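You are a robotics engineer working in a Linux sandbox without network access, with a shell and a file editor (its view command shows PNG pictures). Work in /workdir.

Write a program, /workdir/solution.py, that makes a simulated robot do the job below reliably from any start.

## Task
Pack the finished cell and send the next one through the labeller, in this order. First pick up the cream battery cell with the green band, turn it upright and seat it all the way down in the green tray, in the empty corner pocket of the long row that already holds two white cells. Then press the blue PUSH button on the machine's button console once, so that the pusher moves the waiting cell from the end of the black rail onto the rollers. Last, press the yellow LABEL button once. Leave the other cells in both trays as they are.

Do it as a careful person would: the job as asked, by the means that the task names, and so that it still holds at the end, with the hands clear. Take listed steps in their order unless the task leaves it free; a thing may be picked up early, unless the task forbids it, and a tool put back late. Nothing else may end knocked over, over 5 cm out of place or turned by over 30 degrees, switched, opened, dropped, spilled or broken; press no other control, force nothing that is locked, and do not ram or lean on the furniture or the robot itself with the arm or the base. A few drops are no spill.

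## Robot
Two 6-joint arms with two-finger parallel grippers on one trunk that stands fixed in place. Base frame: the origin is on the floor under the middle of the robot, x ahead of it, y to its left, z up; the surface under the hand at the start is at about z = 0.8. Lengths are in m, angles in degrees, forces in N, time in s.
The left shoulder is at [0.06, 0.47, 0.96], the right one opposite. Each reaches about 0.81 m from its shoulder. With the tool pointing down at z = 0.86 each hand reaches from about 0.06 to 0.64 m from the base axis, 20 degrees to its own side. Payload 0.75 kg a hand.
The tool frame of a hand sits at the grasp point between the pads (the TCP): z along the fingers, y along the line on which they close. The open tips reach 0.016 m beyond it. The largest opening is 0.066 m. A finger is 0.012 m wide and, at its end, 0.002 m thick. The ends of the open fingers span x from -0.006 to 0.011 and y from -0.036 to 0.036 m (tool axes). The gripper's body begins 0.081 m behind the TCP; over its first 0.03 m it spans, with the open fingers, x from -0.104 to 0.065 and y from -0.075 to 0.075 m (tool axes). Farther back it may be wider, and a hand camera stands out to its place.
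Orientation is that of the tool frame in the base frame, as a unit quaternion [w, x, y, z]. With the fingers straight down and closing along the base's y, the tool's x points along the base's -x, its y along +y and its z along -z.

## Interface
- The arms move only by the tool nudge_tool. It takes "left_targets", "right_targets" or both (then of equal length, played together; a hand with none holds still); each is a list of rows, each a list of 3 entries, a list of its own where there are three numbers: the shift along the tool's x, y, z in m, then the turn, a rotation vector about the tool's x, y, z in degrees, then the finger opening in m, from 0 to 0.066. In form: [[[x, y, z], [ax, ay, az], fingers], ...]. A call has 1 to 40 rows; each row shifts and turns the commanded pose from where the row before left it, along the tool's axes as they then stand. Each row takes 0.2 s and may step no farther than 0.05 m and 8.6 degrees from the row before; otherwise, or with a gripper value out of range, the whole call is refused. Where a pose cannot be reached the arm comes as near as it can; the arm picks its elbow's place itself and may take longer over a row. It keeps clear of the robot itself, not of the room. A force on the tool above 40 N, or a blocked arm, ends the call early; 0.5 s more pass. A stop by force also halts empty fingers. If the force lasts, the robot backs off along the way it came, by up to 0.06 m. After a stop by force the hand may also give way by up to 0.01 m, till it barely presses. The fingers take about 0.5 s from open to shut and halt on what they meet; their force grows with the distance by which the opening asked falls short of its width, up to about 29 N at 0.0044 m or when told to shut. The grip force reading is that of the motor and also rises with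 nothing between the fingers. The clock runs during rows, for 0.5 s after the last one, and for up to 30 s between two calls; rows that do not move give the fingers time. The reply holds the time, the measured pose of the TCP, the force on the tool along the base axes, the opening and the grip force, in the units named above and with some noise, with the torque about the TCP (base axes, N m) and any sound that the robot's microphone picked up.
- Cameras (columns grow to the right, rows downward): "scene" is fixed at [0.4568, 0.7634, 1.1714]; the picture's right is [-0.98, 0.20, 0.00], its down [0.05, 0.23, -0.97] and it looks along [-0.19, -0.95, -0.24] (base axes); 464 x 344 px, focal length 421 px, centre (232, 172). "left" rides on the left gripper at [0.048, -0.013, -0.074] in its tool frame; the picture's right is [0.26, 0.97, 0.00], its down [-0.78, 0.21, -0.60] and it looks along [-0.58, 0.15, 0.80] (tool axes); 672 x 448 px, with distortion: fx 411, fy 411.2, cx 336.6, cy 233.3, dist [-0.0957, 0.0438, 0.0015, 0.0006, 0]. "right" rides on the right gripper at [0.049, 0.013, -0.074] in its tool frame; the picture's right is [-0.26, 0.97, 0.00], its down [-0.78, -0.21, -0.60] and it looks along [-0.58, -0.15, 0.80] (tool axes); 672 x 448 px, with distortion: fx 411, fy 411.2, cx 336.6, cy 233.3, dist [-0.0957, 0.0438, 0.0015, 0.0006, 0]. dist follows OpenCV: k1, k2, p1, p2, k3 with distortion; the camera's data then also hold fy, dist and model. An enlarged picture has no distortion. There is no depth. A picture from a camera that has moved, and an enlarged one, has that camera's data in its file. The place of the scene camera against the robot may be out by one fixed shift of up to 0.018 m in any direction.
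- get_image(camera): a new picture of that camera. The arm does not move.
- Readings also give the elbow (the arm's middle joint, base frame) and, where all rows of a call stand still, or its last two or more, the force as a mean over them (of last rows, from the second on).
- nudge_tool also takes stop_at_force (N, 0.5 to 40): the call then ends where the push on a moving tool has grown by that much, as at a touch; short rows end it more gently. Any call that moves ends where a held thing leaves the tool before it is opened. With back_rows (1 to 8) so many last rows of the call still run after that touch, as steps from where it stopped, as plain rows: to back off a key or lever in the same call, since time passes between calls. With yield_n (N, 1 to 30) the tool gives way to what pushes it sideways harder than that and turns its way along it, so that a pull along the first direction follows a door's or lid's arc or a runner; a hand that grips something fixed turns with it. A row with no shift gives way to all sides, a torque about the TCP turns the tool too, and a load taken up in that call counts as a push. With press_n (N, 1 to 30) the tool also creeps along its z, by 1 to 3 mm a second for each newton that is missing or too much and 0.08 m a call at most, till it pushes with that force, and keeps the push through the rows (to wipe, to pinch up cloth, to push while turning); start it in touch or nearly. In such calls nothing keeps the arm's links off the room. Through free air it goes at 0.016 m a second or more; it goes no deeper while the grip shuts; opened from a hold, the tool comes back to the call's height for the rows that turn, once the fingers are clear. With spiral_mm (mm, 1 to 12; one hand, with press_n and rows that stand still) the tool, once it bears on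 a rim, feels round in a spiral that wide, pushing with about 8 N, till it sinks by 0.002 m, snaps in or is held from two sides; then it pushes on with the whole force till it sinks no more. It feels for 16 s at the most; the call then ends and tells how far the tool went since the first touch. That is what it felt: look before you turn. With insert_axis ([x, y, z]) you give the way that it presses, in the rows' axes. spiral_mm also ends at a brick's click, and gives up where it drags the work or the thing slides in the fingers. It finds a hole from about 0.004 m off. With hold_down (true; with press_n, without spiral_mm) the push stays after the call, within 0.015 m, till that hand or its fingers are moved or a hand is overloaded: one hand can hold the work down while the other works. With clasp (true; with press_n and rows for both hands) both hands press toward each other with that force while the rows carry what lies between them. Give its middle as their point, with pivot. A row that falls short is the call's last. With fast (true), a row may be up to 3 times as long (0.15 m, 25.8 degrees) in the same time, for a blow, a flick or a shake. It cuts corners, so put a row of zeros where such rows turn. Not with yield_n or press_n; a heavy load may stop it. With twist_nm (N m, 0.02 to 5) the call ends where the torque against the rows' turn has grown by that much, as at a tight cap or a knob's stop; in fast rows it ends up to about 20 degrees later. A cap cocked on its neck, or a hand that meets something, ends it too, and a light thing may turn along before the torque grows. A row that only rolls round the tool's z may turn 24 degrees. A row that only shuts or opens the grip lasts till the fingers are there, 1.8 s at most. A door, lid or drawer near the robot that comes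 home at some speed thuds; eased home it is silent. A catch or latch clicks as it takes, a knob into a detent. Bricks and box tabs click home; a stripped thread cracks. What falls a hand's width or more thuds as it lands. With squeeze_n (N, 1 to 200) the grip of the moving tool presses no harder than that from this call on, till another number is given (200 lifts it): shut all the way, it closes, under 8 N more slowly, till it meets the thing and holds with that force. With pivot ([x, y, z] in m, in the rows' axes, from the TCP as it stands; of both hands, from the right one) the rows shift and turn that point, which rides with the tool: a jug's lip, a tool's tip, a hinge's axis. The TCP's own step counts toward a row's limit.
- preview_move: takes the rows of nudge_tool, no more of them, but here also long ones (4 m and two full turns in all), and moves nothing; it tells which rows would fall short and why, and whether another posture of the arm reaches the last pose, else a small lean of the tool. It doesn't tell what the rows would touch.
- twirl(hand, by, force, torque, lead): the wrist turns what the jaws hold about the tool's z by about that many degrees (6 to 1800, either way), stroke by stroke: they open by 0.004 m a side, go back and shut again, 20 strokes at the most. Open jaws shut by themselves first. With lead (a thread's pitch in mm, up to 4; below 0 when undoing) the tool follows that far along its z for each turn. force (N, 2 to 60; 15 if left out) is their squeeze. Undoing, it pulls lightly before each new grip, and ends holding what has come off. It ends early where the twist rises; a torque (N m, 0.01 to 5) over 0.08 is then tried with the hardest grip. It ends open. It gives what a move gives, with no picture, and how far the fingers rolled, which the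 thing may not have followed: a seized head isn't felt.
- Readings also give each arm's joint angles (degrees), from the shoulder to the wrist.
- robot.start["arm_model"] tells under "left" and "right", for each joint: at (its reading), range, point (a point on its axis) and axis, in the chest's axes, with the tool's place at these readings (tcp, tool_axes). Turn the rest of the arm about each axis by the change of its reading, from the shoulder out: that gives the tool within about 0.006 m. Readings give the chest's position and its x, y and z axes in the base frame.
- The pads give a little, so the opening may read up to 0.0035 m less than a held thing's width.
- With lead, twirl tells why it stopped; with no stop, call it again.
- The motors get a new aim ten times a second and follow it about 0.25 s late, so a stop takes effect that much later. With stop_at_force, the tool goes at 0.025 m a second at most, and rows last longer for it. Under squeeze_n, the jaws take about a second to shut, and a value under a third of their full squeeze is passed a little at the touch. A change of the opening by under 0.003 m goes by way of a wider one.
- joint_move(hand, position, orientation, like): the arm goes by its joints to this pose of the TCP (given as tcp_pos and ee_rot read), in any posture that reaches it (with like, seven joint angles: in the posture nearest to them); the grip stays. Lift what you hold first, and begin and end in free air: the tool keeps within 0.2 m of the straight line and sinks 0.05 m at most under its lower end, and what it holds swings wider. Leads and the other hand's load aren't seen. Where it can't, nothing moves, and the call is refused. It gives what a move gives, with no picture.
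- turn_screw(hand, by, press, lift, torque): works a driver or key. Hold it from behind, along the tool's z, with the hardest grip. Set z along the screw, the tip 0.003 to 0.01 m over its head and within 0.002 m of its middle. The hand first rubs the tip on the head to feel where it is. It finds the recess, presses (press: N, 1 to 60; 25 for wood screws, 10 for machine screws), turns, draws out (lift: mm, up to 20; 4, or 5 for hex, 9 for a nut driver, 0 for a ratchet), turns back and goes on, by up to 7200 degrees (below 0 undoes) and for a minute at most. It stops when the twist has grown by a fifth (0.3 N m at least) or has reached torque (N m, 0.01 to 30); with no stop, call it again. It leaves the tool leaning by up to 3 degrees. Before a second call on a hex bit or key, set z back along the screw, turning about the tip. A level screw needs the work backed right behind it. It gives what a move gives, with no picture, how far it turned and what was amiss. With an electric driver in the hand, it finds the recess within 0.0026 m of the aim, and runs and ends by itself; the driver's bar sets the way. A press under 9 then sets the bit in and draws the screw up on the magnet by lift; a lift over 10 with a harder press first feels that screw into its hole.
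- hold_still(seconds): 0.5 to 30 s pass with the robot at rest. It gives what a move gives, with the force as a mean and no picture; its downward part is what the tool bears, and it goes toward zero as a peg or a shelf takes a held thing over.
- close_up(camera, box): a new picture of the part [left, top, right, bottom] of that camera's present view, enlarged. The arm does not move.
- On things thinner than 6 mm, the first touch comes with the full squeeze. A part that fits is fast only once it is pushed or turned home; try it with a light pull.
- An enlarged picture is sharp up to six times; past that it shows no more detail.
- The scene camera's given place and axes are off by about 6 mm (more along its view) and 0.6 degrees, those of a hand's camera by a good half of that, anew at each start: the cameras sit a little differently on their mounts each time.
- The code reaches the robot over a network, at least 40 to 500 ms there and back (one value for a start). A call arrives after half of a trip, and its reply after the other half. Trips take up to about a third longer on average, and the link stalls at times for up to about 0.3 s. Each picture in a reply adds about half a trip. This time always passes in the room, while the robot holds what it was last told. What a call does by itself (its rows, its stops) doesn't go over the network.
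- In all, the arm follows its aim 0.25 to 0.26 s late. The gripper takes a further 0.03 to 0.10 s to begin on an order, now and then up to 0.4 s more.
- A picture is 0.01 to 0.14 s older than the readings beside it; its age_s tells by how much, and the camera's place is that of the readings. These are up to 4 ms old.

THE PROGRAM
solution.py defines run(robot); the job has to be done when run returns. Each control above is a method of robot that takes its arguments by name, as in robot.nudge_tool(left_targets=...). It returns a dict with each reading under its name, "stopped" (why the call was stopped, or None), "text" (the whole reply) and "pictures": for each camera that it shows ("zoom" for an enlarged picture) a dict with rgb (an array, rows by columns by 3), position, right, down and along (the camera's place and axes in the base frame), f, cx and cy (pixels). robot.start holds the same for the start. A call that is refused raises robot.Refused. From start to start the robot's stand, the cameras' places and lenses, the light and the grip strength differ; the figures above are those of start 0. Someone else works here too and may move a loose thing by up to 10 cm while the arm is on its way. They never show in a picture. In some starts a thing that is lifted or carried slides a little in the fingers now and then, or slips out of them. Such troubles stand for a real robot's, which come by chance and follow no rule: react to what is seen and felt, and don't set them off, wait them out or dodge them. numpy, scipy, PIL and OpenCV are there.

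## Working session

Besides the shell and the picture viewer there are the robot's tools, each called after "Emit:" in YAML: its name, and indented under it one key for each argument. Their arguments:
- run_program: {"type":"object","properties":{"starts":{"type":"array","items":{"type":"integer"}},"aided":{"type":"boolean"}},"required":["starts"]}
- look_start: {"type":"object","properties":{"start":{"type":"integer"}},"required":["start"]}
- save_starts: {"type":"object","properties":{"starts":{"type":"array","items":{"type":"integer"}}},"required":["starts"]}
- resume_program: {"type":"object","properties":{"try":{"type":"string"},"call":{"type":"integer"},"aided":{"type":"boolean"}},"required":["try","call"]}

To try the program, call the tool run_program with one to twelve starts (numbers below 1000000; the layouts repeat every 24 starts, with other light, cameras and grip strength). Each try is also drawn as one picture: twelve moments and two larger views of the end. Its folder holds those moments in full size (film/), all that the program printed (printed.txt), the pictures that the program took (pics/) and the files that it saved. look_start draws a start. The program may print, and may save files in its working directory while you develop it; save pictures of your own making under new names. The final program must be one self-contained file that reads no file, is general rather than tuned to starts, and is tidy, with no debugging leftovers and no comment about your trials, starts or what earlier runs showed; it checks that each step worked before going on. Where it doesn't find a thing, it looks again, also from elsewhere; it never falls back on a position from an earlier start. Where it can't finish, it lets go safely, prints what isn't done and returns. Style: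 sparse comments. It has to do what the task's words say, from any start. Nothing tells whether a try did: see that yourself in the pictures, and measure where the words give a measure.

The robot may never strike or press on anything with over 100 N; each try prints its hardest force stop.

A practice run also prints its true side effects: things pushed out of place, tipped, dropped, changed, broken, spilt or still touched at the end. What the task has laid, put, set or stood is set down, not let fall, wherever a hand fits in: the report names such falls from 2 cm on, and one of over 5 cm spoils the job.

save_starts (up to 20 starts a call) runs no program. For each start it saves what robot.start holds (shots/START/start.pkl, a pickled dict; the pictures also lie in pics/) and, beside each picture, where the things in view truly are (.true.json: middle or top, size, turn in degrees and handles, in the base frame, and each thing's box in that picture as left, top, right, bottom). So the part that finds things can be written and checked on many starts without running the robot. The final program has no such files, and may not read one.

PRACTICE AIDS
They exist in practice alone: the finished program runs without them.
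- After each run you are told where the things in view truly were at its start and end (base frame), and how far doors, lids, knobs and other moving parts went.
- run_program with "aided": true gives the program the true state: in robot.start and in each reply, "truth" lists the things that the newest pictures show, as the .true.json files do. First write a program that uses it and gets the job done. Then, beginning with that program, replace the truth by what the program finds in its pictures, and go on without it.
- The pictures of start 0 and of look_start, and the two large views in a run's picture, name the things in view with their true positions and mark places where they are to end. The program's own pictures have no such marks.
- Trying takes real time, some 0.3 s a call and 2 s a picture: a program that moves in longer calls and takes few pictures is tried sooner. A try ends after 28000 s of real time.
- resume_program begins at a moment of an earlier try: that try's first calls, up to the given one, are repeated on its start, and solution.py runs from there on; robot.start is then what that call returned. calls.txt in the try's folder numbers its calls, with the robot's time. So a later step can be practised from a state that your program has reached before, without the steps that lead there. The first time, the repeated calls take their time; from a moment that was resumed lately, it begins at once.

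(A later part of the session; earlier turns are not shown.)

```bash
cd /workdir && wc -l src/*.py && cat src/j_job.py
```

```text
   88 src/a_geom.py
  226 src/b_arm.py
   71 src/c_view.py
  138 src/d_tray.py
   84 src/e_calib.py
  175 src/f_cell.py
   42 src/g_console.py
   97 src/h_room.py
  112 src/i_plan.py
  352 src/j_job.py
 1385 total


# ---------------------------------------------------------------- the job

HOVER = 0.014
SURVEY = [(40, 18, 0.32), (180, -45, 0.25), (80, 18, 0.28), (-90, -50, 0.25)]  # the right arm's azimuth, tilt, distance
SEARCH = [(40, 10, 0.3), (180, -35, 0.3), (60, 30, 0.3), (-90, -35, 0.3), (0, 20, 0.3), (130, -10, 0.25)]
SWEEP = [np.array([x, y, TABLE]) for x in (0.35, 0.48) for y in (0.08, -0.08, 0.24, -0.24, 0.4, -0.4)]


class Job:
    def __init__(self, robot):
        self.robot = robot
        self.arms = [Arm(robot, "left"), Arm(robot, "right")]
        self.calibration = Calibration(self.arms)
        self.tray = self.console = self.cell = self.held = self.pocket = None
        self.filled = np.zeros(len(POCKETS), bool)
        self.seated = False

    def room(self):
        room = Room(self.tray, self.filled, self.console)
        if self.seated:
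            room.add(self.cell, (-CELL_R, -CELL_R, 0), (CELL_R, CELL_R, CELL_L))
        return room

    def go(self, arm, goal):
        """Take an empty hand to a posture, with the other one parked. False if it does not get there."""
        for other in self.arms:
            if other is not arm:
                self.park(other)
        room = self.room()
        path = room.route(arm, arm.q, goal, arm.grip)
        if path is None:
            legs = room.route(arm, arm.q, PARK, arm.grip), room.route(arm, PARK, goal, arm.grip)
            path = legs[0] + legs[1] if all(legs) else None
        try:
            if path:
                arm.follow(path, speed=0.6)
        except Stopped:
            arm.rise(0.03)
            return False
        return bool(path)

    def park(self, arm):
        for _ in range(4):
            if arm.parked:
                return
            if path := self.room().route(arm, arm.q, PARK, arm.grip):
                with contextlib.suppress(Stopped):
                    return arm.follow(path, speed=0.6, free=False)
            arm.rise(0.03)
        raise Failed(f"the {arm.side} arm has no clear way back")

    def look_from(self, arm, target, azimuth, tilt, distance):
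        """A picture of the target, or None if the arm cannot get there. Notes the console in passing."""
        pose = camera_at(arm, target, arm.sign * azimuth, tilt, distance)
        if self.room().comfort(arm, [pose], OPEN) < 0.3 or not self.go(arm, arm.ik(pose)):
            return None
        view = arm.look()
        if self.console is None:
            self.note_console(view)
        return view

    def look_around(self, spots, each=2):
        """Pictures of these spots and then of the whole bench, from several sides."""
        for spot in list(spots) + SWEEP:
            arms = sorted(self.arms, key=lambda arm: np.linalg.norm(arm.pose[:3, 3] - spot))
            views = (self.look_from(arm, spot, *how) for arm in arms for how in SEARCH)
            yield from itertools.islice(filter(None, views), each)

    def note_console(self, view):
        console = find_console(view)
        if console is not None:
            self.console = console
        return console is not None

    def note_cell(self, view):
        cell = find_resting_cell(view, self.tray)
        if cell is not None:
            self.cell = cell
        return cell is not None

    def survey(self):
        """Find the tray and the console, and calibrate both arms on the tray."""
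        start = [View(pic) for pic in self.robot.start["pictures"].values()]
        patches = [view.on_plane(blob, TABLE + TRAY_TOP) for view in start for blob in blobs(greenness(view)[1], 300)[:2]]
        hints = [np.median(p, 0) for p in patches if 0.02 < p.std(0).max() < 0.07]
        for arm in self.arms:
            self.park(arm)
        pictures, sightings = {arm: [] for arm in self.arms}, {arm: [] for arm in self.arms}
        for spot, arm in itertools.product(hints + SWEEP, self.arms):
            if len(sightings[arm]) >= 2 and arm in self.calibration.fingers:
                continue
            for how in SURVEY:
                view = self.look_from(arm, spot if self.tray is None else self.tray[:3, 3], *how)
                if view is None:
                    continue
                pictures[arm].append(view)
                if len(pictures[arm]) > 1 and (fingers := find_fingers(pictures[arm], arm.mount)):
                    self.calibration.fingers[arm] = fingers
                if (seen := find_tray(view, self.filled)) is not None:
                    sightings[arm].append((view, self.calibration.add_tray(arm, view, seen)))
                    self.tray = self.calibration.tray
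        if not all(sightings.values()):
            raise Failed("the green tray was not found")
        self.filled = filled_pockets(sum(sightings.values(), []))
        self.pocket = goal_pocket(self.filled)
        views = [arm.placed(view) for arm in self.arms for view in pictures[arm]]
        if not any(map(self.note_console, itertools.chain(views, self.look_around([])))):
            raise Failed("the console was not found")
        any(map(self.note_cell, views + start))

    def find_tray_again(self, view):
        """Follow the tray to where this picture shows it, if that is flat on the table."""
        seen = confirm_tray(view, self.tray, self.filled)
        if seen is None and (seen := find_tray(view, self.filled)) is None:
            return False
        now = max((view.pose @ seen @ frame(rz(a)) for a in (0, 180)), key=lambda T: T[:3, 0] @ self.tray[:3, 0])
        if abs(now[2, 3] - TABLE - TRAY_TOP) > 0.012 or angle(now[:3, 2], UP) > 8:
            return False
        self.tray = frame(rz(heading(now[:, 0])), apply(now, self.pocket)) @ frame(pos=-self.pocket)
        return True

    def find_cell(self):
        near = (arm.look() for arm in self.arms if not arm.parked)
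        for view in itertools.chain(near, self.look_around([] if self.cell is None else [middle(self.cell)], each=3)):
            self.find_tray_again(view)
            if self.note_cell(view):
                return
        raise Failed("the cream cell was not found")

    def pick(self, arm, held, roll, width):
        """Close in on the cell, looking at each step. False if it is no longer where it was."""
        grasp = as_resting(self.cell, roll) @ inv(held)
        arm.grip = width
        if not self.go(arm, arm.ik(backed_off(grasp))):
            return False
        for share, leeway in ((0.35, 0.015), (0, 0.008), (0, 0.006)):
            found = self.note_cell(arm.look()) and not self.is_seated()
            before, grasp = grasp, as_resting(self.cell, roll) @ inv(held)
            if not found or np.linalg.norm((grasp - before)[:3, 3]) > leeway or angle(grasp[:3, 1], before[:3, 1]) > 12:
                arm.line(backed_off(before), speed=0.2)
                return False
            if share or np.linalg.norm((grasp - arm.pose)[:3, 3]) > 0.005:
                arm.line(backed_off(grasp, share), speed=0.15)
            arm.settle(backed_off(grasp, share)[:3, 3])
        arm.set_grip(0.03)
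        arm.set_grip(0.0)
        self.held = held
        self.check_grip(arm)
        sunk = max(self.tray[2, 3] - lowest(self.cell), 0) * (outside_tray(self.tray, middle(self.cell)) < 0)
        arm.line(shifted(arm.pose, (0.015 + sunk) * UP), speed=0.15)
        self.check_grip(arm)
        return True

    def check_grip(self, arm):
        if abs(arm.width - 2 * CELL_R) > 0.005:
            raise Stopped("the cell is not between the fingers")

    def gauge(self, arm):
        """Measure how the cell sits in the fingers; the picture is returned."""
        self.check_grip(arm)
        view = arm.look()
        held = find_held_cell(view, arm.mount)
        if held is not None:
            self.held = held
        return view

    def let_go(self, arm):
        self.cell, self.held = arm.pose @ self.held, None
        arm.set_grip(RELEASE)
        arm.line(backed_off(arm.pose), speed=0.15)
        arm.set_grip(OPEN)

    def lay_down(self, arm, holds):
        laying = best_laying(self.room(), arm, arm.pose, self.held, holds)
        if laying is None:
            raise Failed("there is no free place to lay the cell")
        _, place, path = laying
        arm.follow(path)
        self.check_grip(arm)
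        arm.approach(middle(self.held), middle(place) + 0.004 * UP)
        arm.touch_down(middle(self.held), middle(place))
        self.let_go(arm)

    def bring(self, arm):
        """Hold the cell upright over the pocket, as one picture shows both. False if this grasp will not do."""
        azimuth = None
        for _ in range(6):
            rim = apply(self.tray, self.pocket)
            if azimuth is None:
                azimuth = best_seating(self.room(), arm, self.held, self.tray, self.pocket)[1]
            if azimuth is None:
                return False
            goal = frame(rz(azimuth), rim + HOVER * UP) @ inv(self.held)
            if row_size(arm.pose, goal) < 0.6:
                arm.line(goal, speed=0.15)
            elif path := self.room().carry(arm, arm.pose, goal, self.held):
                arm.follow(path)
            else:
                return False
            if not self.find_tray_again(self.gauge(arm)):
                self.back_away(arm)
            cell = arm.pose @ self.held
            off = np.linalg.norm(cell[:3, 3] - apply(self.tray, self.pocket) - HOVER * UP)
            if off < 0.005 and angle(cell[:3, 2], UP) < 2:
                return True
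            if off > 0.015 or angle(cell[:3, 2], UP) > 5:
                azimuth = None
        return False

    def back_away(self, arm):
        """Look for the tray from farther off, with the cell in the hand."""
        start = arm.pose
        for shift in ((0.04, 0, -0.04), (0.07, 0.05, -0.06), (0.07, -0.05, -0.06), (0.12, 0, -0.08)):
            pose = start @ frame(pos=shift)
            if self.room().comfort(arm, [pose], 2 * CELL_R) > 0:
                arm.line(pose, speed=0.3)
                if self.find_tray_again(self.gauge(arm)):
                    return
        raise Failed("the green tray is no longer to be seen")

    def feel_in(self, arm, rim):
        """Set the foot down short of the pocket's middle and slide it outward, pressing lightly, until it drops in."""
        foot, outward = self.held[:3, 3], arm.outward(rim)
        arm.approach(foot, rim - 0.001 * outward + 0.003 * UP)
        for along in np.linspace(-0.001, 0.0025, 7):
            arm.step_down(foot, rim + along * outward, 0, push=0.45)
            if apply(arm.pose, foot)[2] < rim[2] - 0.003:
                arm.touch_down(foot, rim - POCKET_DEPTH * UP)
                return

    def seat(self, arm):
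        """Put the held cell into its pocket and let go. False if it would not go in."""
        for aside in (0, 0, 0.0012, -0.0012, 0, 0.0024, -0.0024):
            if not self.bring(arm):
                return False
            rim = apply(self.tray, self.pocket)
            self.feel_in(arm, rim + aside * np.cross(UP, arm.outward(rim)))
            self.find_tray_again(self.gauge(arm))
            height = apply(arm.pose, self.held[:3, 3])[2] - self.tray[2, 3]
            if height < 0.004 - POCKET_DEPTH:
                self.let_go(arm)
                return True
            arm.rise(HOVER - height)
        return False

    def is_seated(self):
        foot = as_resting(self.cell)[:3, 3] - apply(self.tray, self.pocket - POCKET_DEPTH * UP)
        return self.cell[2, 2] > 0.98 and np.linalg.norm(foot) < 0.009

    def recover(self, arm):
        """After a stop: keep what is still held, else open and rise."""
        if self.held is not None and abs(arm.width - 2 * CELL_R) > 0.005:
            self.cell, self.held = arm.pose @ self.held, None
        if self.held is None:
            arm.set_grip(OPEN)
        arm.rise(0.03)

    def pack(self):
        arm, fresh = None, self.cell is not None
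        for _ in range(12):
            try:
                holds = seating_holds(self.room(), self.arms, self.tray, self.pocket)
                if not holds:
                    raise Failed("the pocket is out of reach")
                if self.held is None:
                    if not fresh:
                        self.find_cell()
                    fresh = False
                    if self.is_seated():
                        self.seated = True
                        return
                    plan = best_grasp(self.room(), self.cell, holds)
                    _, arm, *how = plan or self.turning_grasp()
                    if not self.pick(arm, *how):
                        continue
                    if plan is None:
                        self.lay_down(arm, holds)
                        continue
                self.gauge(arm)
                if not self.seat(arm):
                    self.lay_down(arm, holds)
            except Stopped:
                for each in self.arms:
                    if each is arm or not each.parked:
                        self.recover(each)
        raise Failed("the cell would not go into its pocket")

    def turning_grasp(self):
        """Any grasp from above, for a cell that has to be laid elsewhere first."""
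        holds = [(-0.01 * abs(lean) - 0.002 * flip - 20 * abs(height - CELL_L / 2), arm, hold(lean, height, flip))
                 for arm, lean, height, flip in itertools.product(self.arms, range(-45, 46, 15), (0.015, 0.035, 0.055), (0, 180))]
        plan = best_grasp(self.room(), self.cell, holds)
        if plan is None:
            raise Failed("the cell lies where no hand can take it")
        return plan

    def aim_and_poke(self, arm, R, button):
        """Bring the shut fingers just above a button and push it, if it is to be seen there from close by."""
        expected = apply(self.console, BUTTONS[button])
        if not self.go(arm, arm.ik(pressing_pose(R, expected + 0.04 * UP))):
            return
        arm.line(pressing_pose(R, expected + 0.022 * UP), speed=0.2)
        for spot in button_spots(arm.look())[button]:
            if np.linalg.norm(spot - expected) < 0.015:
                stroke = -0.01 * UP - 0.0015 * arm.outward(spot)
                ready = pressing_pose(R, spot + 0.0015 * arm.outward(spot) - stroke)[:3, 3]
                arm.settle(ready + 0.012 * UP)
                arm.approach(np.zeros(3), ready)
                return arm.poke(TIP, stroke)

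    def press(self, button):
        """Press a button once; only a stroke that gave no click is repeated."""
        for _ in range(4):
            arm, R = best_pressing(self.room(), self.arms, self.console)
            clicks = arm.clicks
            arm.set_grip(0.0)
            with contextlib.suppress(Stopped):
                self.aim_and_poke(arm, R, button)
            arm.rise(0.02)
            if arm.clicks > clicks:
                self.robot.hold_still(seconds=4)
                return
            arm.set_grip(OPEN)
            any(map(self.note_console, self.look_around([self.console[:3, 3]])))
        raise Failed("the button did not click")

    def withdraw(self):
        """Put down whatever is still held and take both hands out of the way."""
        for arm in self.arms:
            if self.held is not None and arm.grip == 0:
                self.lay_down(arm, [])
            self.park(arm)


def run(robot):
    job = Job(robot)
    steps = {"find the tray and the console": job.survey,
             "seat the cream cell in the green tray": job.pack,
             "press PUSH": lambda: job.press(PUSH),
             "press LABEL": lambda: job.press(LABEL)}
    try:
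        for name in list(steps):
            steps[name]()
            del steps[name]
    except (Failed, Stopped, robot.Refused) as trouble:
        print(f"Not done: {'; '.join(steps)} ({trouble}).")
    try:
        job.withdraw()
    except (Failed, Stopped, robot.Refused) as trouble:
        print(f"Not done: take the hands clear ({trouble}).")
```

```bash
cd /workdir && cat dev/t3.py && cat dev/tr.sh && cat dev/ed.py && cat build.sh && ls
```

```text
# ---- simulated move of the tray: the belief is shifted after the cell has been picked
_run1=_run
def _run(r):
    rng=np.random.default_rng(int(abs(r.start['left_tcp_pos'][0]*1e4+r.start['right_force'][0]*1e3+r.start['left_force'][1]*777))+2)
    pack=Job.pack
    def pack2(j):
        while True:
            d=rz(rng.uniform(0,360))[:,0]*rng.uniform(0.03,0.1); T=shifted(j.tray,d)@frame(rz(rng.uniform(-20,20)))
            if apply(T,[[x,y,0] for x in (-.041,.041) for y in (-.079,.079)])[:,0].max()<0.475 and Room(T,j.filled,j.console).cell_clearance(j.cell)>0.03: break
        j.tray=T; print('belief off by',_mm(d),round(heading(T[:,0])))
        pack(j)
    Job.pack=pack2; Job.press=lambda j,b:None
    _run1(r)
#!/bin/bash
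grep -vE "${3:-note_con}" runs/$1/trace.txt | awk '/ step_down /{printf "%s ", substr($0,index($0,"["));next}{print ""; print}' | grep -v '^$' | sed 's/  */ /g' | cut -c1-300 | sed -n "${2:-1,60}p"
def sub(path,old,new):
    s=open(path).read(); assert s.count(old)==1,(path,old,s.count(old)); open(path,'w').write(s.replace(old,new))
def cut(path,a,b,new):
    s=open(path).read(); i=s.index(a); j=s.index(b,i) if b else len(s); open(path,'w').write(s[:i]+new+s[j:])
A,F,G,H,I,J='src/b_arm.py src/f_cell.py src/g_console.py src/h_room.py src/i_plan.py src/j_job.py'.split()
#!/bin/bash
cat src/[a-z]_*.py "$@" > solution.py
python3 -c "import runpy; assert 'run' in runpy.run_path('solution.py')" && (python3 -m pyflakes solution.py 2>/dev/null; wc -l solution.py)
build.sh
dev
lst.py
mont.py
pics
runs
shots
solution.py
src
start0
```

```bash
cd /workdir && cat src/a_geom.py src/b_arm.py src/c_view.py src/d_tray.py
```

```text
"""Seat the labelled cell in the green tray, then press PUSH and LABEL."""
import contextlib
import functools
import itertools

import cv2
import numpy as np
from scipy import ndimage
from scipy.optimize import least_squares
from scipy.spatial.transform import Rotation

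TABLE = 0.800
CELL_R, CELL_L = 0.0105, 0.070
TRAY_HALF, TRAY_TOP = np.array([0.041, 0.079]), 0.026
POCKET_R, POCKET_DEPTH = 0.012, 0.023
SEAT = TABLE + TRAY_TOP - POCKET_DEPTH
POCKETS = np.array([[x, y, 0.0] for x in (-0.019, 0.019) for y in (-0.057, -0.019, 0.019, 0.057)])
UP = np.array([0.0, 0.0, 1.0])


class Failed(Exception):
    pass


# ---------------------------------------------------------------- geometry

def unit(v):
    return v / np.linalg.norm(v, axis=-1, keepdims=True)


def ry(deg):
    c, s = np.cos(np.radians(deg)), np.sin(np.radians(deg))
    return np.array([[c, 0, s], [0, 1, 0], [-s, 0, c]])


def rz(deg):
    c, s = np.cos(np.radians(deg)), np.sin(np.radians(deg))
    return np.array([[c, -s, 0], [s, c, 0], [0, 0, 1]])


def frame(rot=np.eye(3), pos=(0, 0, 0)):
    T = np.eye(4)
    T[:3, :3], T[:3, 3] = rot, pos
    return T


def inv(T):
    return frame(T[:3, :3].T, -T[:3, :3].T @ T[:3, 3])


def apply(T, pts):
    return np.asarray(pts) @ T[:3, :3].T + T[:3, 3]


def twist(v):
    return frame(cv2.Rodrigues(np.asarray(v[3:], float))[0], v[:3])


def rotvec(R):
    return Rotation.from_matrix(R[:3, :3]).as_rotvec()


def shifted(T, d):
    return frame(T[:3, :3], T[:3, 3] + d)


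def heading(v):
    return np.degrees(np.arctan2(v[1], v[0]))


def angle(a, b):
    return np.degrees(np.arccos(np.clip(unit(a) @ unit(b), -1, 1)))


def ring(n):
    a = np.arange(n) * 2 * np.pi / n
    return np.c_[np.cos(a), np.sin(a), np.zeros(n)]


def lattice(low, high, step=0.02):
    counts = 1 + np.ceil(np.subtract(high, low) / step).astype(int)
    return np.array(list(itertools.product(*map(np.linspace, low, high, counts))))


def hand_rot(azimuth, tilt):
    """Fingers leaning from straight down toward the azimuth; the camera is above them if tilt < 0."""
    return rz(azimuth) @ ry(180 - tilt)


# ---------------------------------------------------------------- one arm

OPEN = 0.066
PARK = np.array([40.0, -25, 100, 0, 105, 40])
SHOULDER = np.eye(6)[1]


class Stopped(Exception):
    pass


def row_size(A, B):
    """The step between two poses, as a share of the longest row."""
    turn = np.degrees(np.arccos(min((np.trace(A[:3, :3].T @ B[:3, :3]) - 1) / 2, 1)))
    return max(np.linalg.norm(B[:3, 3] - A[:3, 3]) / 0.05, turn / 8.6)


def refined(path, step):
    parts = [np.linspace(a, b, 2 + int(abs(b - a).max() / step))[:-1] for a, b in itertools.pairwise(path)]
    return np.vstack(parts + [path[-1]])


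class Arm:
    """Joint-space control of one arm. `q` holds the true angles: the motors' plus the calibrated offsets."""

    def __init__(self, robot, side):
        self.robot, self.side, self.sign = robot, side, 1 if side == "right" else -1
        model = robot.start["arm_model"][side]
        points = np.array(model["point"])
        self.shoulder = points[1] + robot.start["chest position"]
        self.upper, self.fore, self.hand = np.linalg.norm(
            [points[3] - points[1], points[5] - points[3], model["tcp"] - points[5]], axis=1)
        upper = rz(-self.sign * model["at"][0]) @ (points[3] - points[1])
        self.crook = np.degrees(np.arctan2(upper[0], upper[2])) - model["at"][1]
        self.limits = np.delete(model["range"], 2, 0)
        self.offsets, self.mount_error, self.clicks = np.zeros(6), np.zeros(6), 0
        self.read(robot.start)
        self.rest()
        self.grip = OPEN
        self.given_mount = inv(self.fk(self.motors)) @ View(robot.start["pictures"][side]).pose

    def fk(self, q):
        s = self.sign
        base = rz(s * q[0])
        fore = base @ ry(q[1] + q[2])
        R = fore @ rz(s * q[3]) @ ry(q[4]) @ rz(s * q[5])
        upper = base @ ry(q[1] + self.crook)
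        return frame(R, self.shoulder + self.upper * upper[:, 2] + self.fore * fore[:, 2] + self.hand * R[:, 2])

    def ik(self, T):
        """The posture for a pose, elbow up and wrist bent forward; out of reach, that of the stretched arm."""
        w = T[:3, 3] - self.hand * T[:3, 2] - self.shoulder
        d, a, b = np.linalg.norm(w), self.upper, self.fore
        inner = np.degrees(np.arccos(np.clip([(a * a + d * d - b * b) / (2 * a * d),
                                              (b * b + d * d - a * a) / (2 * b * d)], -1, 1)))
        slope = np.degrees(np.arccos(w[2] / d))
        lift = slope - inner[0] - self.crook
        M = (rz(heading(w)) @ ry(slope + inner[1])).T @ T[:3, :3]
        s = self.sign
        return np.array([s * heading(w), lift, slope + inner[1] - lift, s * heading(M[:2, 2]), angle(M[:, 2], UP),
                         s * heading([-M[2, 0], M[2, 1]])])

    def slack(self, q):
        """Degrees left to the joint limits, to a stretched arm and to a straight or folded wrist."""
        m = q - self.offsets
        return min((m - self.limits[:, 0]).min(), (self.limits[:, 1] - m).min(),
                   (m[2] - 24) / 2, m[4] - 10, 114 - m[4])

    @property
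    def q(self):
        return self.motors + self.offsets

    @property
    def pose(self):
        return self.fk(self.q)

    @property
    def mount(self):
        return self.given_mount @ twist(self.mount_error)

    @property
    def parked(self):
        return abs(self.q - PARK).max() < 10

    def read(self, reply):
        w, x, y, z = reply[self.side + "_ee_rot"]
        self.motors = self.ik(frame(Rotation.from_quat([x, y, z, w]).as_matrix(), reply[self.side + "_tcp_pos"]))
        self.width, self.reply = reply[self.side + "_grip_width"], reply
        self.clicks += str(reply.get("heard")).count("click")

    def rest(self):
        """Take the measured pose for the commanded one, as the robot does after a stop."""
        self.aim, self.command, self.trim = self.motors.copy(), self.fk(self.motors), np.zeros((2, 6))

    def row_to(self, aim):
        """The next row. The robot rounds rows, so what is lost is carried over."""
        step = inv(self.command) @ self.fk(aim)
        shift, turn = step[:3, 3].round(4), np.degrees(rotvec(step)).round(2)
        self.aim, self.command = aim, self.command @ twist(np.r_[shift, np.radians(turn)])
        return [shift.tolist(), turn.tolist(), self.grip]

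    def send(self, aims):
        """Play joint aims as rows."""
        aims = [q for a, b in zip([self.aim] + aims, aims)
                for q in np.linspace(a, b, 2 + int(row_size(self.fk(a), self.fk(b)) / 0.8))[1:]]
        for i in range(0, len(aims), 40):
            rows = [self.row_to(aim) for aim in aims[i:i + 40]]
            self.read(self.robot.nudge_tool(**{self.side + "_targets": rows}))
            if self.reply["stopped"] or abs(self.aim - self.motors).max() > 7:
                self.rest()
                raise Stopped(self.reply["stopped"] or f"the {self.side} arm did not get there")

    def lead(self, q, way):
        """Degrees by which the aims must run ahead of joints that turn this way, against friction and weight."""
        reach = self.upper * ry(q[1] + self.crook)[0, 2] + self.fore * ry(q[1] + q[2])[0, 2]
        forth = np.array([0.12, 1.2 - 1.3 * reach, 0.4, 0.15, 0.15, 0.15])
        back = np.array([-0.12, 0.9 - 5.0 * reach, -0.45, -0.25, -0.25, -0.15])
        return np.where(way > 0, forth + self.trim[0], back + self.trim[1])

    def follow(self, path, speed=0.4, free=True):
        """Ease through true joint postures. In free air, learn from where the joints come to rest."""
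        fine = refined([self.q] + list(path), 1.0) - self.offsets
        poses = [self.fk(q) for q in fine]
        size = np.cumsum([0] + [row_size(a, b) + 1e-6 for a, b in itertools.pairwise(poses)])
        n = 2 + int(1.2 * size[-1] / speed + min(3 * np.sqrt(size[-1] / speed), 5))
        t = np.arange(n) + 0.5
        t = np.cumsum(np.sin(np.minimum(np.minimum(t, n - t) / 7, 1) * np.pi / 2))
        rows = np.array([np.interp(t / t[-1] * size[-1], size, fine[:, j]) for j in range(6)]).T
        aims, way, turned = [], np.zeros(6), fine[0]
        for i, q in enumerate(rows):
            ahead = rows[min(i + 1, n - 1)] - turned
            way = np.where(abs(ahead) > 0.03, np.sign(ahead), way)
            turned = np.where((q - turned) * way > 0, q, turned)
            aims.append(np.where(way == 0, self.aim, q + self.lead(q, way)))
        self.send(aims)
        if free:
            gain = 0.9 if size[-1] < 0.3 else 0.5
            self.trim += gain * np.clip(fine[-1] - self.motors, -0.6, 0.6) * [way > 0, way < 0]
            self.trim = np.clip(self.trim, -1.5 - 1.5 * SHOULDER, 1.5 + 1.5 * SHOULDER)

    def solved(self, q, point, goal, joints):
        """The posture near q that brings a point of the tool to the goal by these three joints."""
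        steps = np.eye(6)[joints]
        for _ in range(3):
            here = apply(self.fk(q), point)
            J = np.array([apply(self.fk(q + step), point) - here for step in steps]).T
            q = q + np.linalg.solve(J, goal - here) @ steps
        return q

    def nudged(self, shift, point=(0, 0, 0)):
        """The posture that shifts a point of the tool a little; the wrist only keeps it level on the way down."""
        q = self.ik(shifted(self.pose, min(shift[2], 0) * UP))
        return self.solved(q, point, apply(self.pose, point) + shift, [0, 1, 2])

    def outward(self, spot):
        return unit((spot - self.shoulder) * [1, 1, 0])

    def settle(self, goal):
        for _ in range(6):
            miss = goal - self.pose[:3, 3]
            if np.linalg.norm(miss) < 0.002:
                break
            self.follow([self.nudged(miss)], speed=0.15)

    def step_down(self, point, spot, drop, push=0.0):
        """Lower a point of the tool over a spot, the shoulder pressing by `push` degrees more; how far it sank."""
        before = apply(self.pose, point)
        aside = 0.7 * (spot - before)[:2]
        aside *= 0.002 / max(np.linalg.norm(aside), 0.002)
        self.follow([self.nudged(np.r_[aside, -drop], point) + push * SHOULDER], speed=0.08, free=not push)
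        return before[2] - apply(self.pose, point)[2]

    def approach(self, point, spot):
        """Come down on a spot in free air. Small steps that never reverse the shoulder are the most exact."""
        for _ in range(16):
            if apply(self.pose, point)[2] < spot[2] + 0.001:
                break
            self.step_down(point, spot, 0.002)

    def touch_down(self, point, spot):
        """Go on down until the point bears lightly on something or is well below the spot."""
        while self.step_down(point, spot, 0.003, push=0.3) > 0.001 and apply(self.pose, point)[2] > spot[2] - 0.004:
            pass

    def line(self, goal, **how):
        """Move the tool along a straight line."""
        start = self.pose
        turn, shift = rotvec(inv(start) @ goal), goal[:3, 3] - start[:3, 3]
        shares = np.linspace(0, 1, 2 + int(3 * row_size(start, goal)))[1:]
        path = [self.ik(shifted(start @ twist(np.r_[0, 0, 0, turn * t]), shift * t)) for t in shares]
        if min(map(self.slack, path)) < min(self.slack(self.q), 0) - 3:
            raise Stopped(f"the {self.side} arm cannot reach that far")
        self.follow(path, **how)

    def rise(self, height):
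        """Go straight up. Friction alone can set off the force stop, so a stop here does not end it."""
        top = shifted(self.pose, height * UP)
        for _ in range(3):
            with contextlib.suppress(Stopped):
                return self.line(top, speed=0.15, free=False)

    def poke(self, point, shift):
        """Push a point of the tool through the shift and twice as far again, then lift it off at once.

        The shoulder stays at rest during the push, as its jerky start would make a button bounce."""
        turn = self.solved(self.q, point, apply(self.pose, point) + shift, [2, 3, 4]) - self.q
        end = self.motors + 3 * turn
        end = np.where(abs(turn) > 0.05, end + self.lead(end, turn), self.aim)
        with contextlib.suppress(Stopped):
            self.send(list(np.linspace(self.aim, end, 6)[1:] - 0.3 * SHOULDER))
        self.send([self.motors - 4.5 * SHOULDER])

    def set_grip(self, width):
        self.grip = width
        self.send([self.aim] * 4)

    def look(self):
        """A picture from the hand camera, with the calibrated pose."""
        view = View(self.robot.get_image(camera=self.side)["pictures"][self.side])
        view.motors = self.motors
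        return self.placed(view)

    def placed(self, view):
        view.pose = self.fk(view.motors + self.offsets) @ self.mount
        return view

# ---------------------------------------------------------------- pictures

class View:
    """A picture with its camera; `pose` maps camera to base frame."""

    def __init__(self, pic):
        rgb = cv2.GaussianBlur(np.asarray(pic["rgb"], np.float32), (0, 0), 0.8)
        few = rgb[::4, ::4].reshape(-1, 3)
        grey = few[(few.min(1) > 0.75 * few.max(1)) & (few.max(1) > 80) & (few.max(1) < 245)]
        self.rgb = rgb / np.median(grey / grey.mean(1, keepdims=True), 0) if len(grey) > 100 else rgb
        self.h, self.w = self.rgb.shape[:2]
        self.K = np.array([[pic["f"], 0, pic["cx"]], [0, pic.get("fy", pic["f"]), pic["cy"]], [0, 0, 1]], float)
        self.dist = np.array(pic.get("dist", np.zeros(5)), float)
        axes = Rotation.from_matrix(np.c_[pic["right"], pic["down"], pic["along"]]).as_matrix()
        self.pose = frame(axes, pic["position"])

    def pixels(self, pts):
        """Pixels of points given in the camera's frame."""
        z = np.maximum(pts[..., 2], 1e-3)
        x, y = np.clip(pts[..., 0] / z, -3, 3), np.clip(pts[..., 1] / z, -3, 3)
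        k1, k2, p1, p2 = self.dist[:4]
        r2 = x * x + y * y
        k = 1 + k1 * r2 + k2 * r2 * r2
        u = x * k + 2 * p1 * x * y + p2 * (r2 + 2 * x * x)
        v = y * k + 2 * p2 * x * y + p1 * (r2 + 2 * y * y)
        return np.stack([u * self.K[0, 0] + self.K[0, 2], v * self.K[1, 1] + self.K[1, 2]], -1)

    def project(self, pts):
        return self.pixels(apply(inv(self.pose), pts))

    def rays(self, px):
        xy = cv2.undistortPoints(np.asarray(px, float).reshape(-1, 1, 2), self.K, self.dist)[:, 0]
        return unit(np.c_[xy, np.ones(len(xy))])

    def on_plane(self, px, z):
        d = self.rays(px) @ self.pose[:3, :3].T
        return self.pose[:3, 3] + d * ((z - self.pose[2, 3]) / np.minimum(d[:, 2:], -1e-3))

    def outline(self, pts, along, out):
        """Pixels and outward normals of edge points that run along and face out as given (camera frame)."""
        px = self.pixels(pts)
        normal = unit((self.pixels(pts + 1e-4 * along) - px)[:, ::-1] * [1, -1] + 1e-12)
        return px, normal * np.sign((normal * (self.pixels(pts + 1e-4 * out) - px)).sum(1))[:, None]

    def inside(self, px, margin=2):
        return (px >= margin).all(-1) & (px[..., 0] < self.w - margin) & (px[..., 1] < self.h - margin)


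def sample(img, px):
    if img.ndim == 3:
        return np.stack([sample(img[..., c], px) for c in range(img.shape[2])], -1)
    return ndimage.map_coordinates(img, [px[..., 1], px[..., 0]], output=np.float32, order=1, mode="nearest")


def blobs(mask, least):
    """Pixel lists of the connected regions, largest first."""
    n, labels, stats, _ = cv2.connectedComponentsWithStats(mask.astype(np.uint8))
    order = sorted((i for i in range(1, n) if stats[i, 4] >= least), key=lambda i: -stats[i, 4])
    return [np.argwhere(labels == i)[:, ::-1].astype(float) for i in order[:12]]


def falling_edges(img, px, normal, reach):
    """Offset and size of the steepest fall of img along each normal."""
    t = np.arange(-reach - 1, reach + 1.01, 0.5)
    prof = sample(img, px[:, None] + normal[:, None] * t[:, None])
    fall = prof[:, :-4] - prof[:, 4:]
    k = np.clip((fall * (1 - 0.4 * (t[2:-2] / reach) ** 2)).argmax(1), 1, fall.shape[1] - 2)
    a, b, c = (fall[np.arange(len(k)), k + j] for j in (-1, 0, 1))
    return t[k + 2] + 0.5 * np.clip(0.5 * (a - c) / np.minimum(a - 2 * b + c, -1e-6), -1, 1), b


# ---------------------------------------------------------------- the green tray

def tray_edges():
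    """Points on the edges of the tray's top, each with the way off the top."""
    pts, out = [], []
    for c in POCKETS:
        pts.append(c + POCKET_R * ring(28))
        out.append(-ring(28))
    for axis, sign in itertools.product((0, 1), (-1, 1)):
        t = np.arange(-TRAY_HALF[1 - axis] + 0.004, TRAY_HALF[1 - axis] - 0.003, 0.003)
        side, way = np.zeros((len(t), 3)), np.zeros((len(t), 3))
        side[:, axis], side[:, 1 - axis], way[:, axis] = sign * TRAY_HALF[axis], t, sign
        pts.append(side)
        out.append(way)
    return np.vstack(pts), np.vstack(out)


def greenness(view):
    r, g, b = np.moveaxis(view.rgb, -1, 0)
    amount = g - (r + b) / 2
    return amount, (g - r > 0.22 * g + 4) & (g - b > 0.12 * g + 2) & (b > 0.75 * r)


def guess_trays(view):
    """Rough frames of the tray's top, from matching its plan to the picture seen from above."""
    amount, green = greenness(view)
    found = blobs(green, 300)
    if not found:
        return []
    level = np.percentile(amount[found[0][:, 1].astype(int), found[0][:, 0].astype(int)], 70)
    centre = np.median(view.on_plane(found[0][::5], TABLE + TRAY_TOP), 0)
    step, n, m = 0.002, 85, 45
    gx, gy = np.meshgrid(np.arange(-n, n + 1) * step, np.arange(-n, n + 1) * step)
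    tx, ty = (a[n - m:n + m + 1, n - m:n + m + 1] for a in (gx, gy))
    top = (abs(tx) < TRAY_HALF[0]) & (abs(ty) < TRAY_HALF[1])
    hole = np.min([np.hypot(tx - c[0], ty - c[1]) for c in POCKETS], 0) < POCKET_R
    plan = np.where(top, np.where(hole, -2.0, 1.0), -1.0).astype(np.float32)
    plan = plan[:, m - 28:m + 29].copy()
    face = np.clip((amount / level - 0.55) / 0.3, 0, 1) * green
    seen = (face - 0.35 * ((view.rgb.max(-1) > 90) | green) * (1 - face)).astype(np.float32)
    best = []
    for yaw, dz in itertools.product(range(-90, 90, 5), (-0.02, 0, 0.02)):
        mid = view.pose[:3, 3] + (centre - view.pose[:3, 3]) * (1 + dz / (centre[2] - view.pose[2, 3]))
        px = view.project(np.stack([gx, gy, 0 * gx], -1) @ rz(yaw).T + mid).astype(np.float32)
        score = cv2.matchTemplate(cv2.remap(seen, px, None, cv2.INTER_LINEAR), plan, cv2.TM_CCORR)
        _, peak, _, (i, j) = cv2.minMaxLoc(score)
        best.append((peak, frame(rz(yaw), mid + rz(yaw) @ [(i + 28 - n) * step, (j + m - n) * step, 0])))
    best.sort(key=lambda b: -b[0])
    return [T for _, T in best[:4]]


def fit_tray(view, guess, doubt):
    """The tray's top in the camera's frame, and how many edge points bear it out. `doubt` is that of its level."""
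    amount, green = greenness(view)
    pts, out = tray_edges()
    near_green = cv2.dilate(green.astype(np.float32), np.ones((3, 3)))
    start = T = inv(view.pose) @ guess
    level = np.percentile(amount[green], 70) if green.any() else np.inf
    for reach in (14, 8, 5, 3, 2):
        px, normal = view.outline(apply(T, pts), np.cross(UP, out) @ T[:3, :3].T, out @ T[:3, :3].T)
        offset, fall = falling_edges(amount, px, normal, reach)
        hit = px + normal * offset[:, None]
        ok = view.inside(hit, 4) & (fall > 0.07 * level) & (sample(amount, hit - 3 * normal) > 0.5 * level)
        rim = np.arange(len(pts)) < 28 * len(POCKETS)
        ok &= ~rim | (sample(near_green, hit + 3 * normal) > 0.5) | (sample(view.rgb[..., 1], hit + 3 * normal) < 60)
        if ok.sum() < 40:
            return None, 0

        def misfit(v):
            moved = T @ twist(v)
            err = ((view.pixels(apply(moved, pts[ok])) - hit[ok]) * normal[ok]).sum(1)
            drift = inv(start) @ moved
            return np.r_[err, drift[:3, 3] / [0.02, 0.02, doubt / 3], drift[[2, 2, 1], [0, 1, 0]] / [doubt, doubt, 0.06]]

        fit = least_squares(misfit, np.zeros(6), loss="cauchy", f_scale=max(0.5, reach / 5),
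                            x_scale=[0.001] * 3 + [0.01] * 3, max_nfev=15)
        T = T @ twist(fit.x)
    return T, int((abs(fit.fun[:-6]) < 1.0).sum())


def behind_cells(eye, pts, radius):
    """Which points of the tray's top a cell in each pocket would hide."""
    ray = ((eye - pts) * (CELL_L - POCKET_DEPTH) / eye[2])[:, None, :2]
    to = (POCKETS - pts[:, None])[..., :2]
    along = np.clip((to * ray).sum(-1) / (ray * ray + 1e-12).sum(-1), 0, 1)
    return np.linalg.norm(to - along[..., None] * ray, axis=-1) < radius


def stray_green(view, seen, filled):
    """The share of green at the tray that this place of it does not account for."""
    back, stray, total = inv(seen), 0, 0
    for blob in blobs(cv2.erode(greenness(view)[1].astype(np.uint8), np.ones((3, 3))), 100):
        ray = view.rays(blob[::7]) @ back[:3, :3].T
        ray /= np.maximum(-ray[:, 2:], 1e-3)
        pts = back[:3, 3] + ray * (back[2, 3] + np.linspace(0, TRAY_TOP, 9))[:, None, None]
        fits = (abs(pts[..., :2]) < TRAY_HALF + 0.002).all(-1).any(0)
        if fits.any():
            fits &= ~behind_cells(back[:3, 3], pts[0], CELL_R - 0.002)[:, filled].any(1)
            stray, total = stray + (~fits).sum(), total + len(fits)
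    return stray / total if total else 1.0


def find_tray(view, filled):
    """The tray's top in the camera's frame, or None."""
    fits = [fit_tray(view, guess, 0.06) for guess in guess_trays(view)]
    for seen, support in sorted(fits, key=lambda fit: -fit[1]):
        if support > 110 and min(stray_green(view, seen @ frame(rz(a)), filled) for a in (0, 180)) < 0.03:
            return seen
    return None


def confirm_tray(view, tray, filled):
    """The tray's top in the camera's frame if it is about where expected, be it half hidden; else None."""
    seen, support = fit_tray(view, tray, 0.003)
    return seen if support > 60 and stray_green(view, seen, filled) < 0.03 else None


def filled_pockets(sightings):
    """Which pockets hold cells, from what hides the tray's top in several views."""
    pts = lattice((*(0.003 - TRAY_HALF), 0), (*(TRAY_HALF - 0.003), 0), 0.003)
    choices = np.array(list(itertools.product((False, True), repeat=len(POCKETS))))
    misfit = 0
    for view, seen in sightings:
        px = view.pixels(apply(seen, pts))
        green = sample(greenness(view)[1].astype(np.float32), px) > 0.5
        light = ~green & (sample(view.rgb.min(-1), px) > 75)
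        hidden = behind_cells(inv(seen)[:3, 3], pts, CELL_R) @ choices.T
        misfit = misfit + np.where(hidden, green[:, None], light[:, None])[view.inside(px)].sum(0)
    return choices[misfit.argmin()]


def goal_pocket(filled):
    """The empty corner pocket of the long row that holds two cells, in the tray's frame."""
    ends = [POCKETS[row + k] for row in (0, 4) for k in (0, 3) if filled[row:row + 4].sum() == 2 and not filled[row + k]]
    if len(ends) != 1:
        raise Failed("no row of the green tray shows two cells and one empty corner pocket")
    return ends[0]
```

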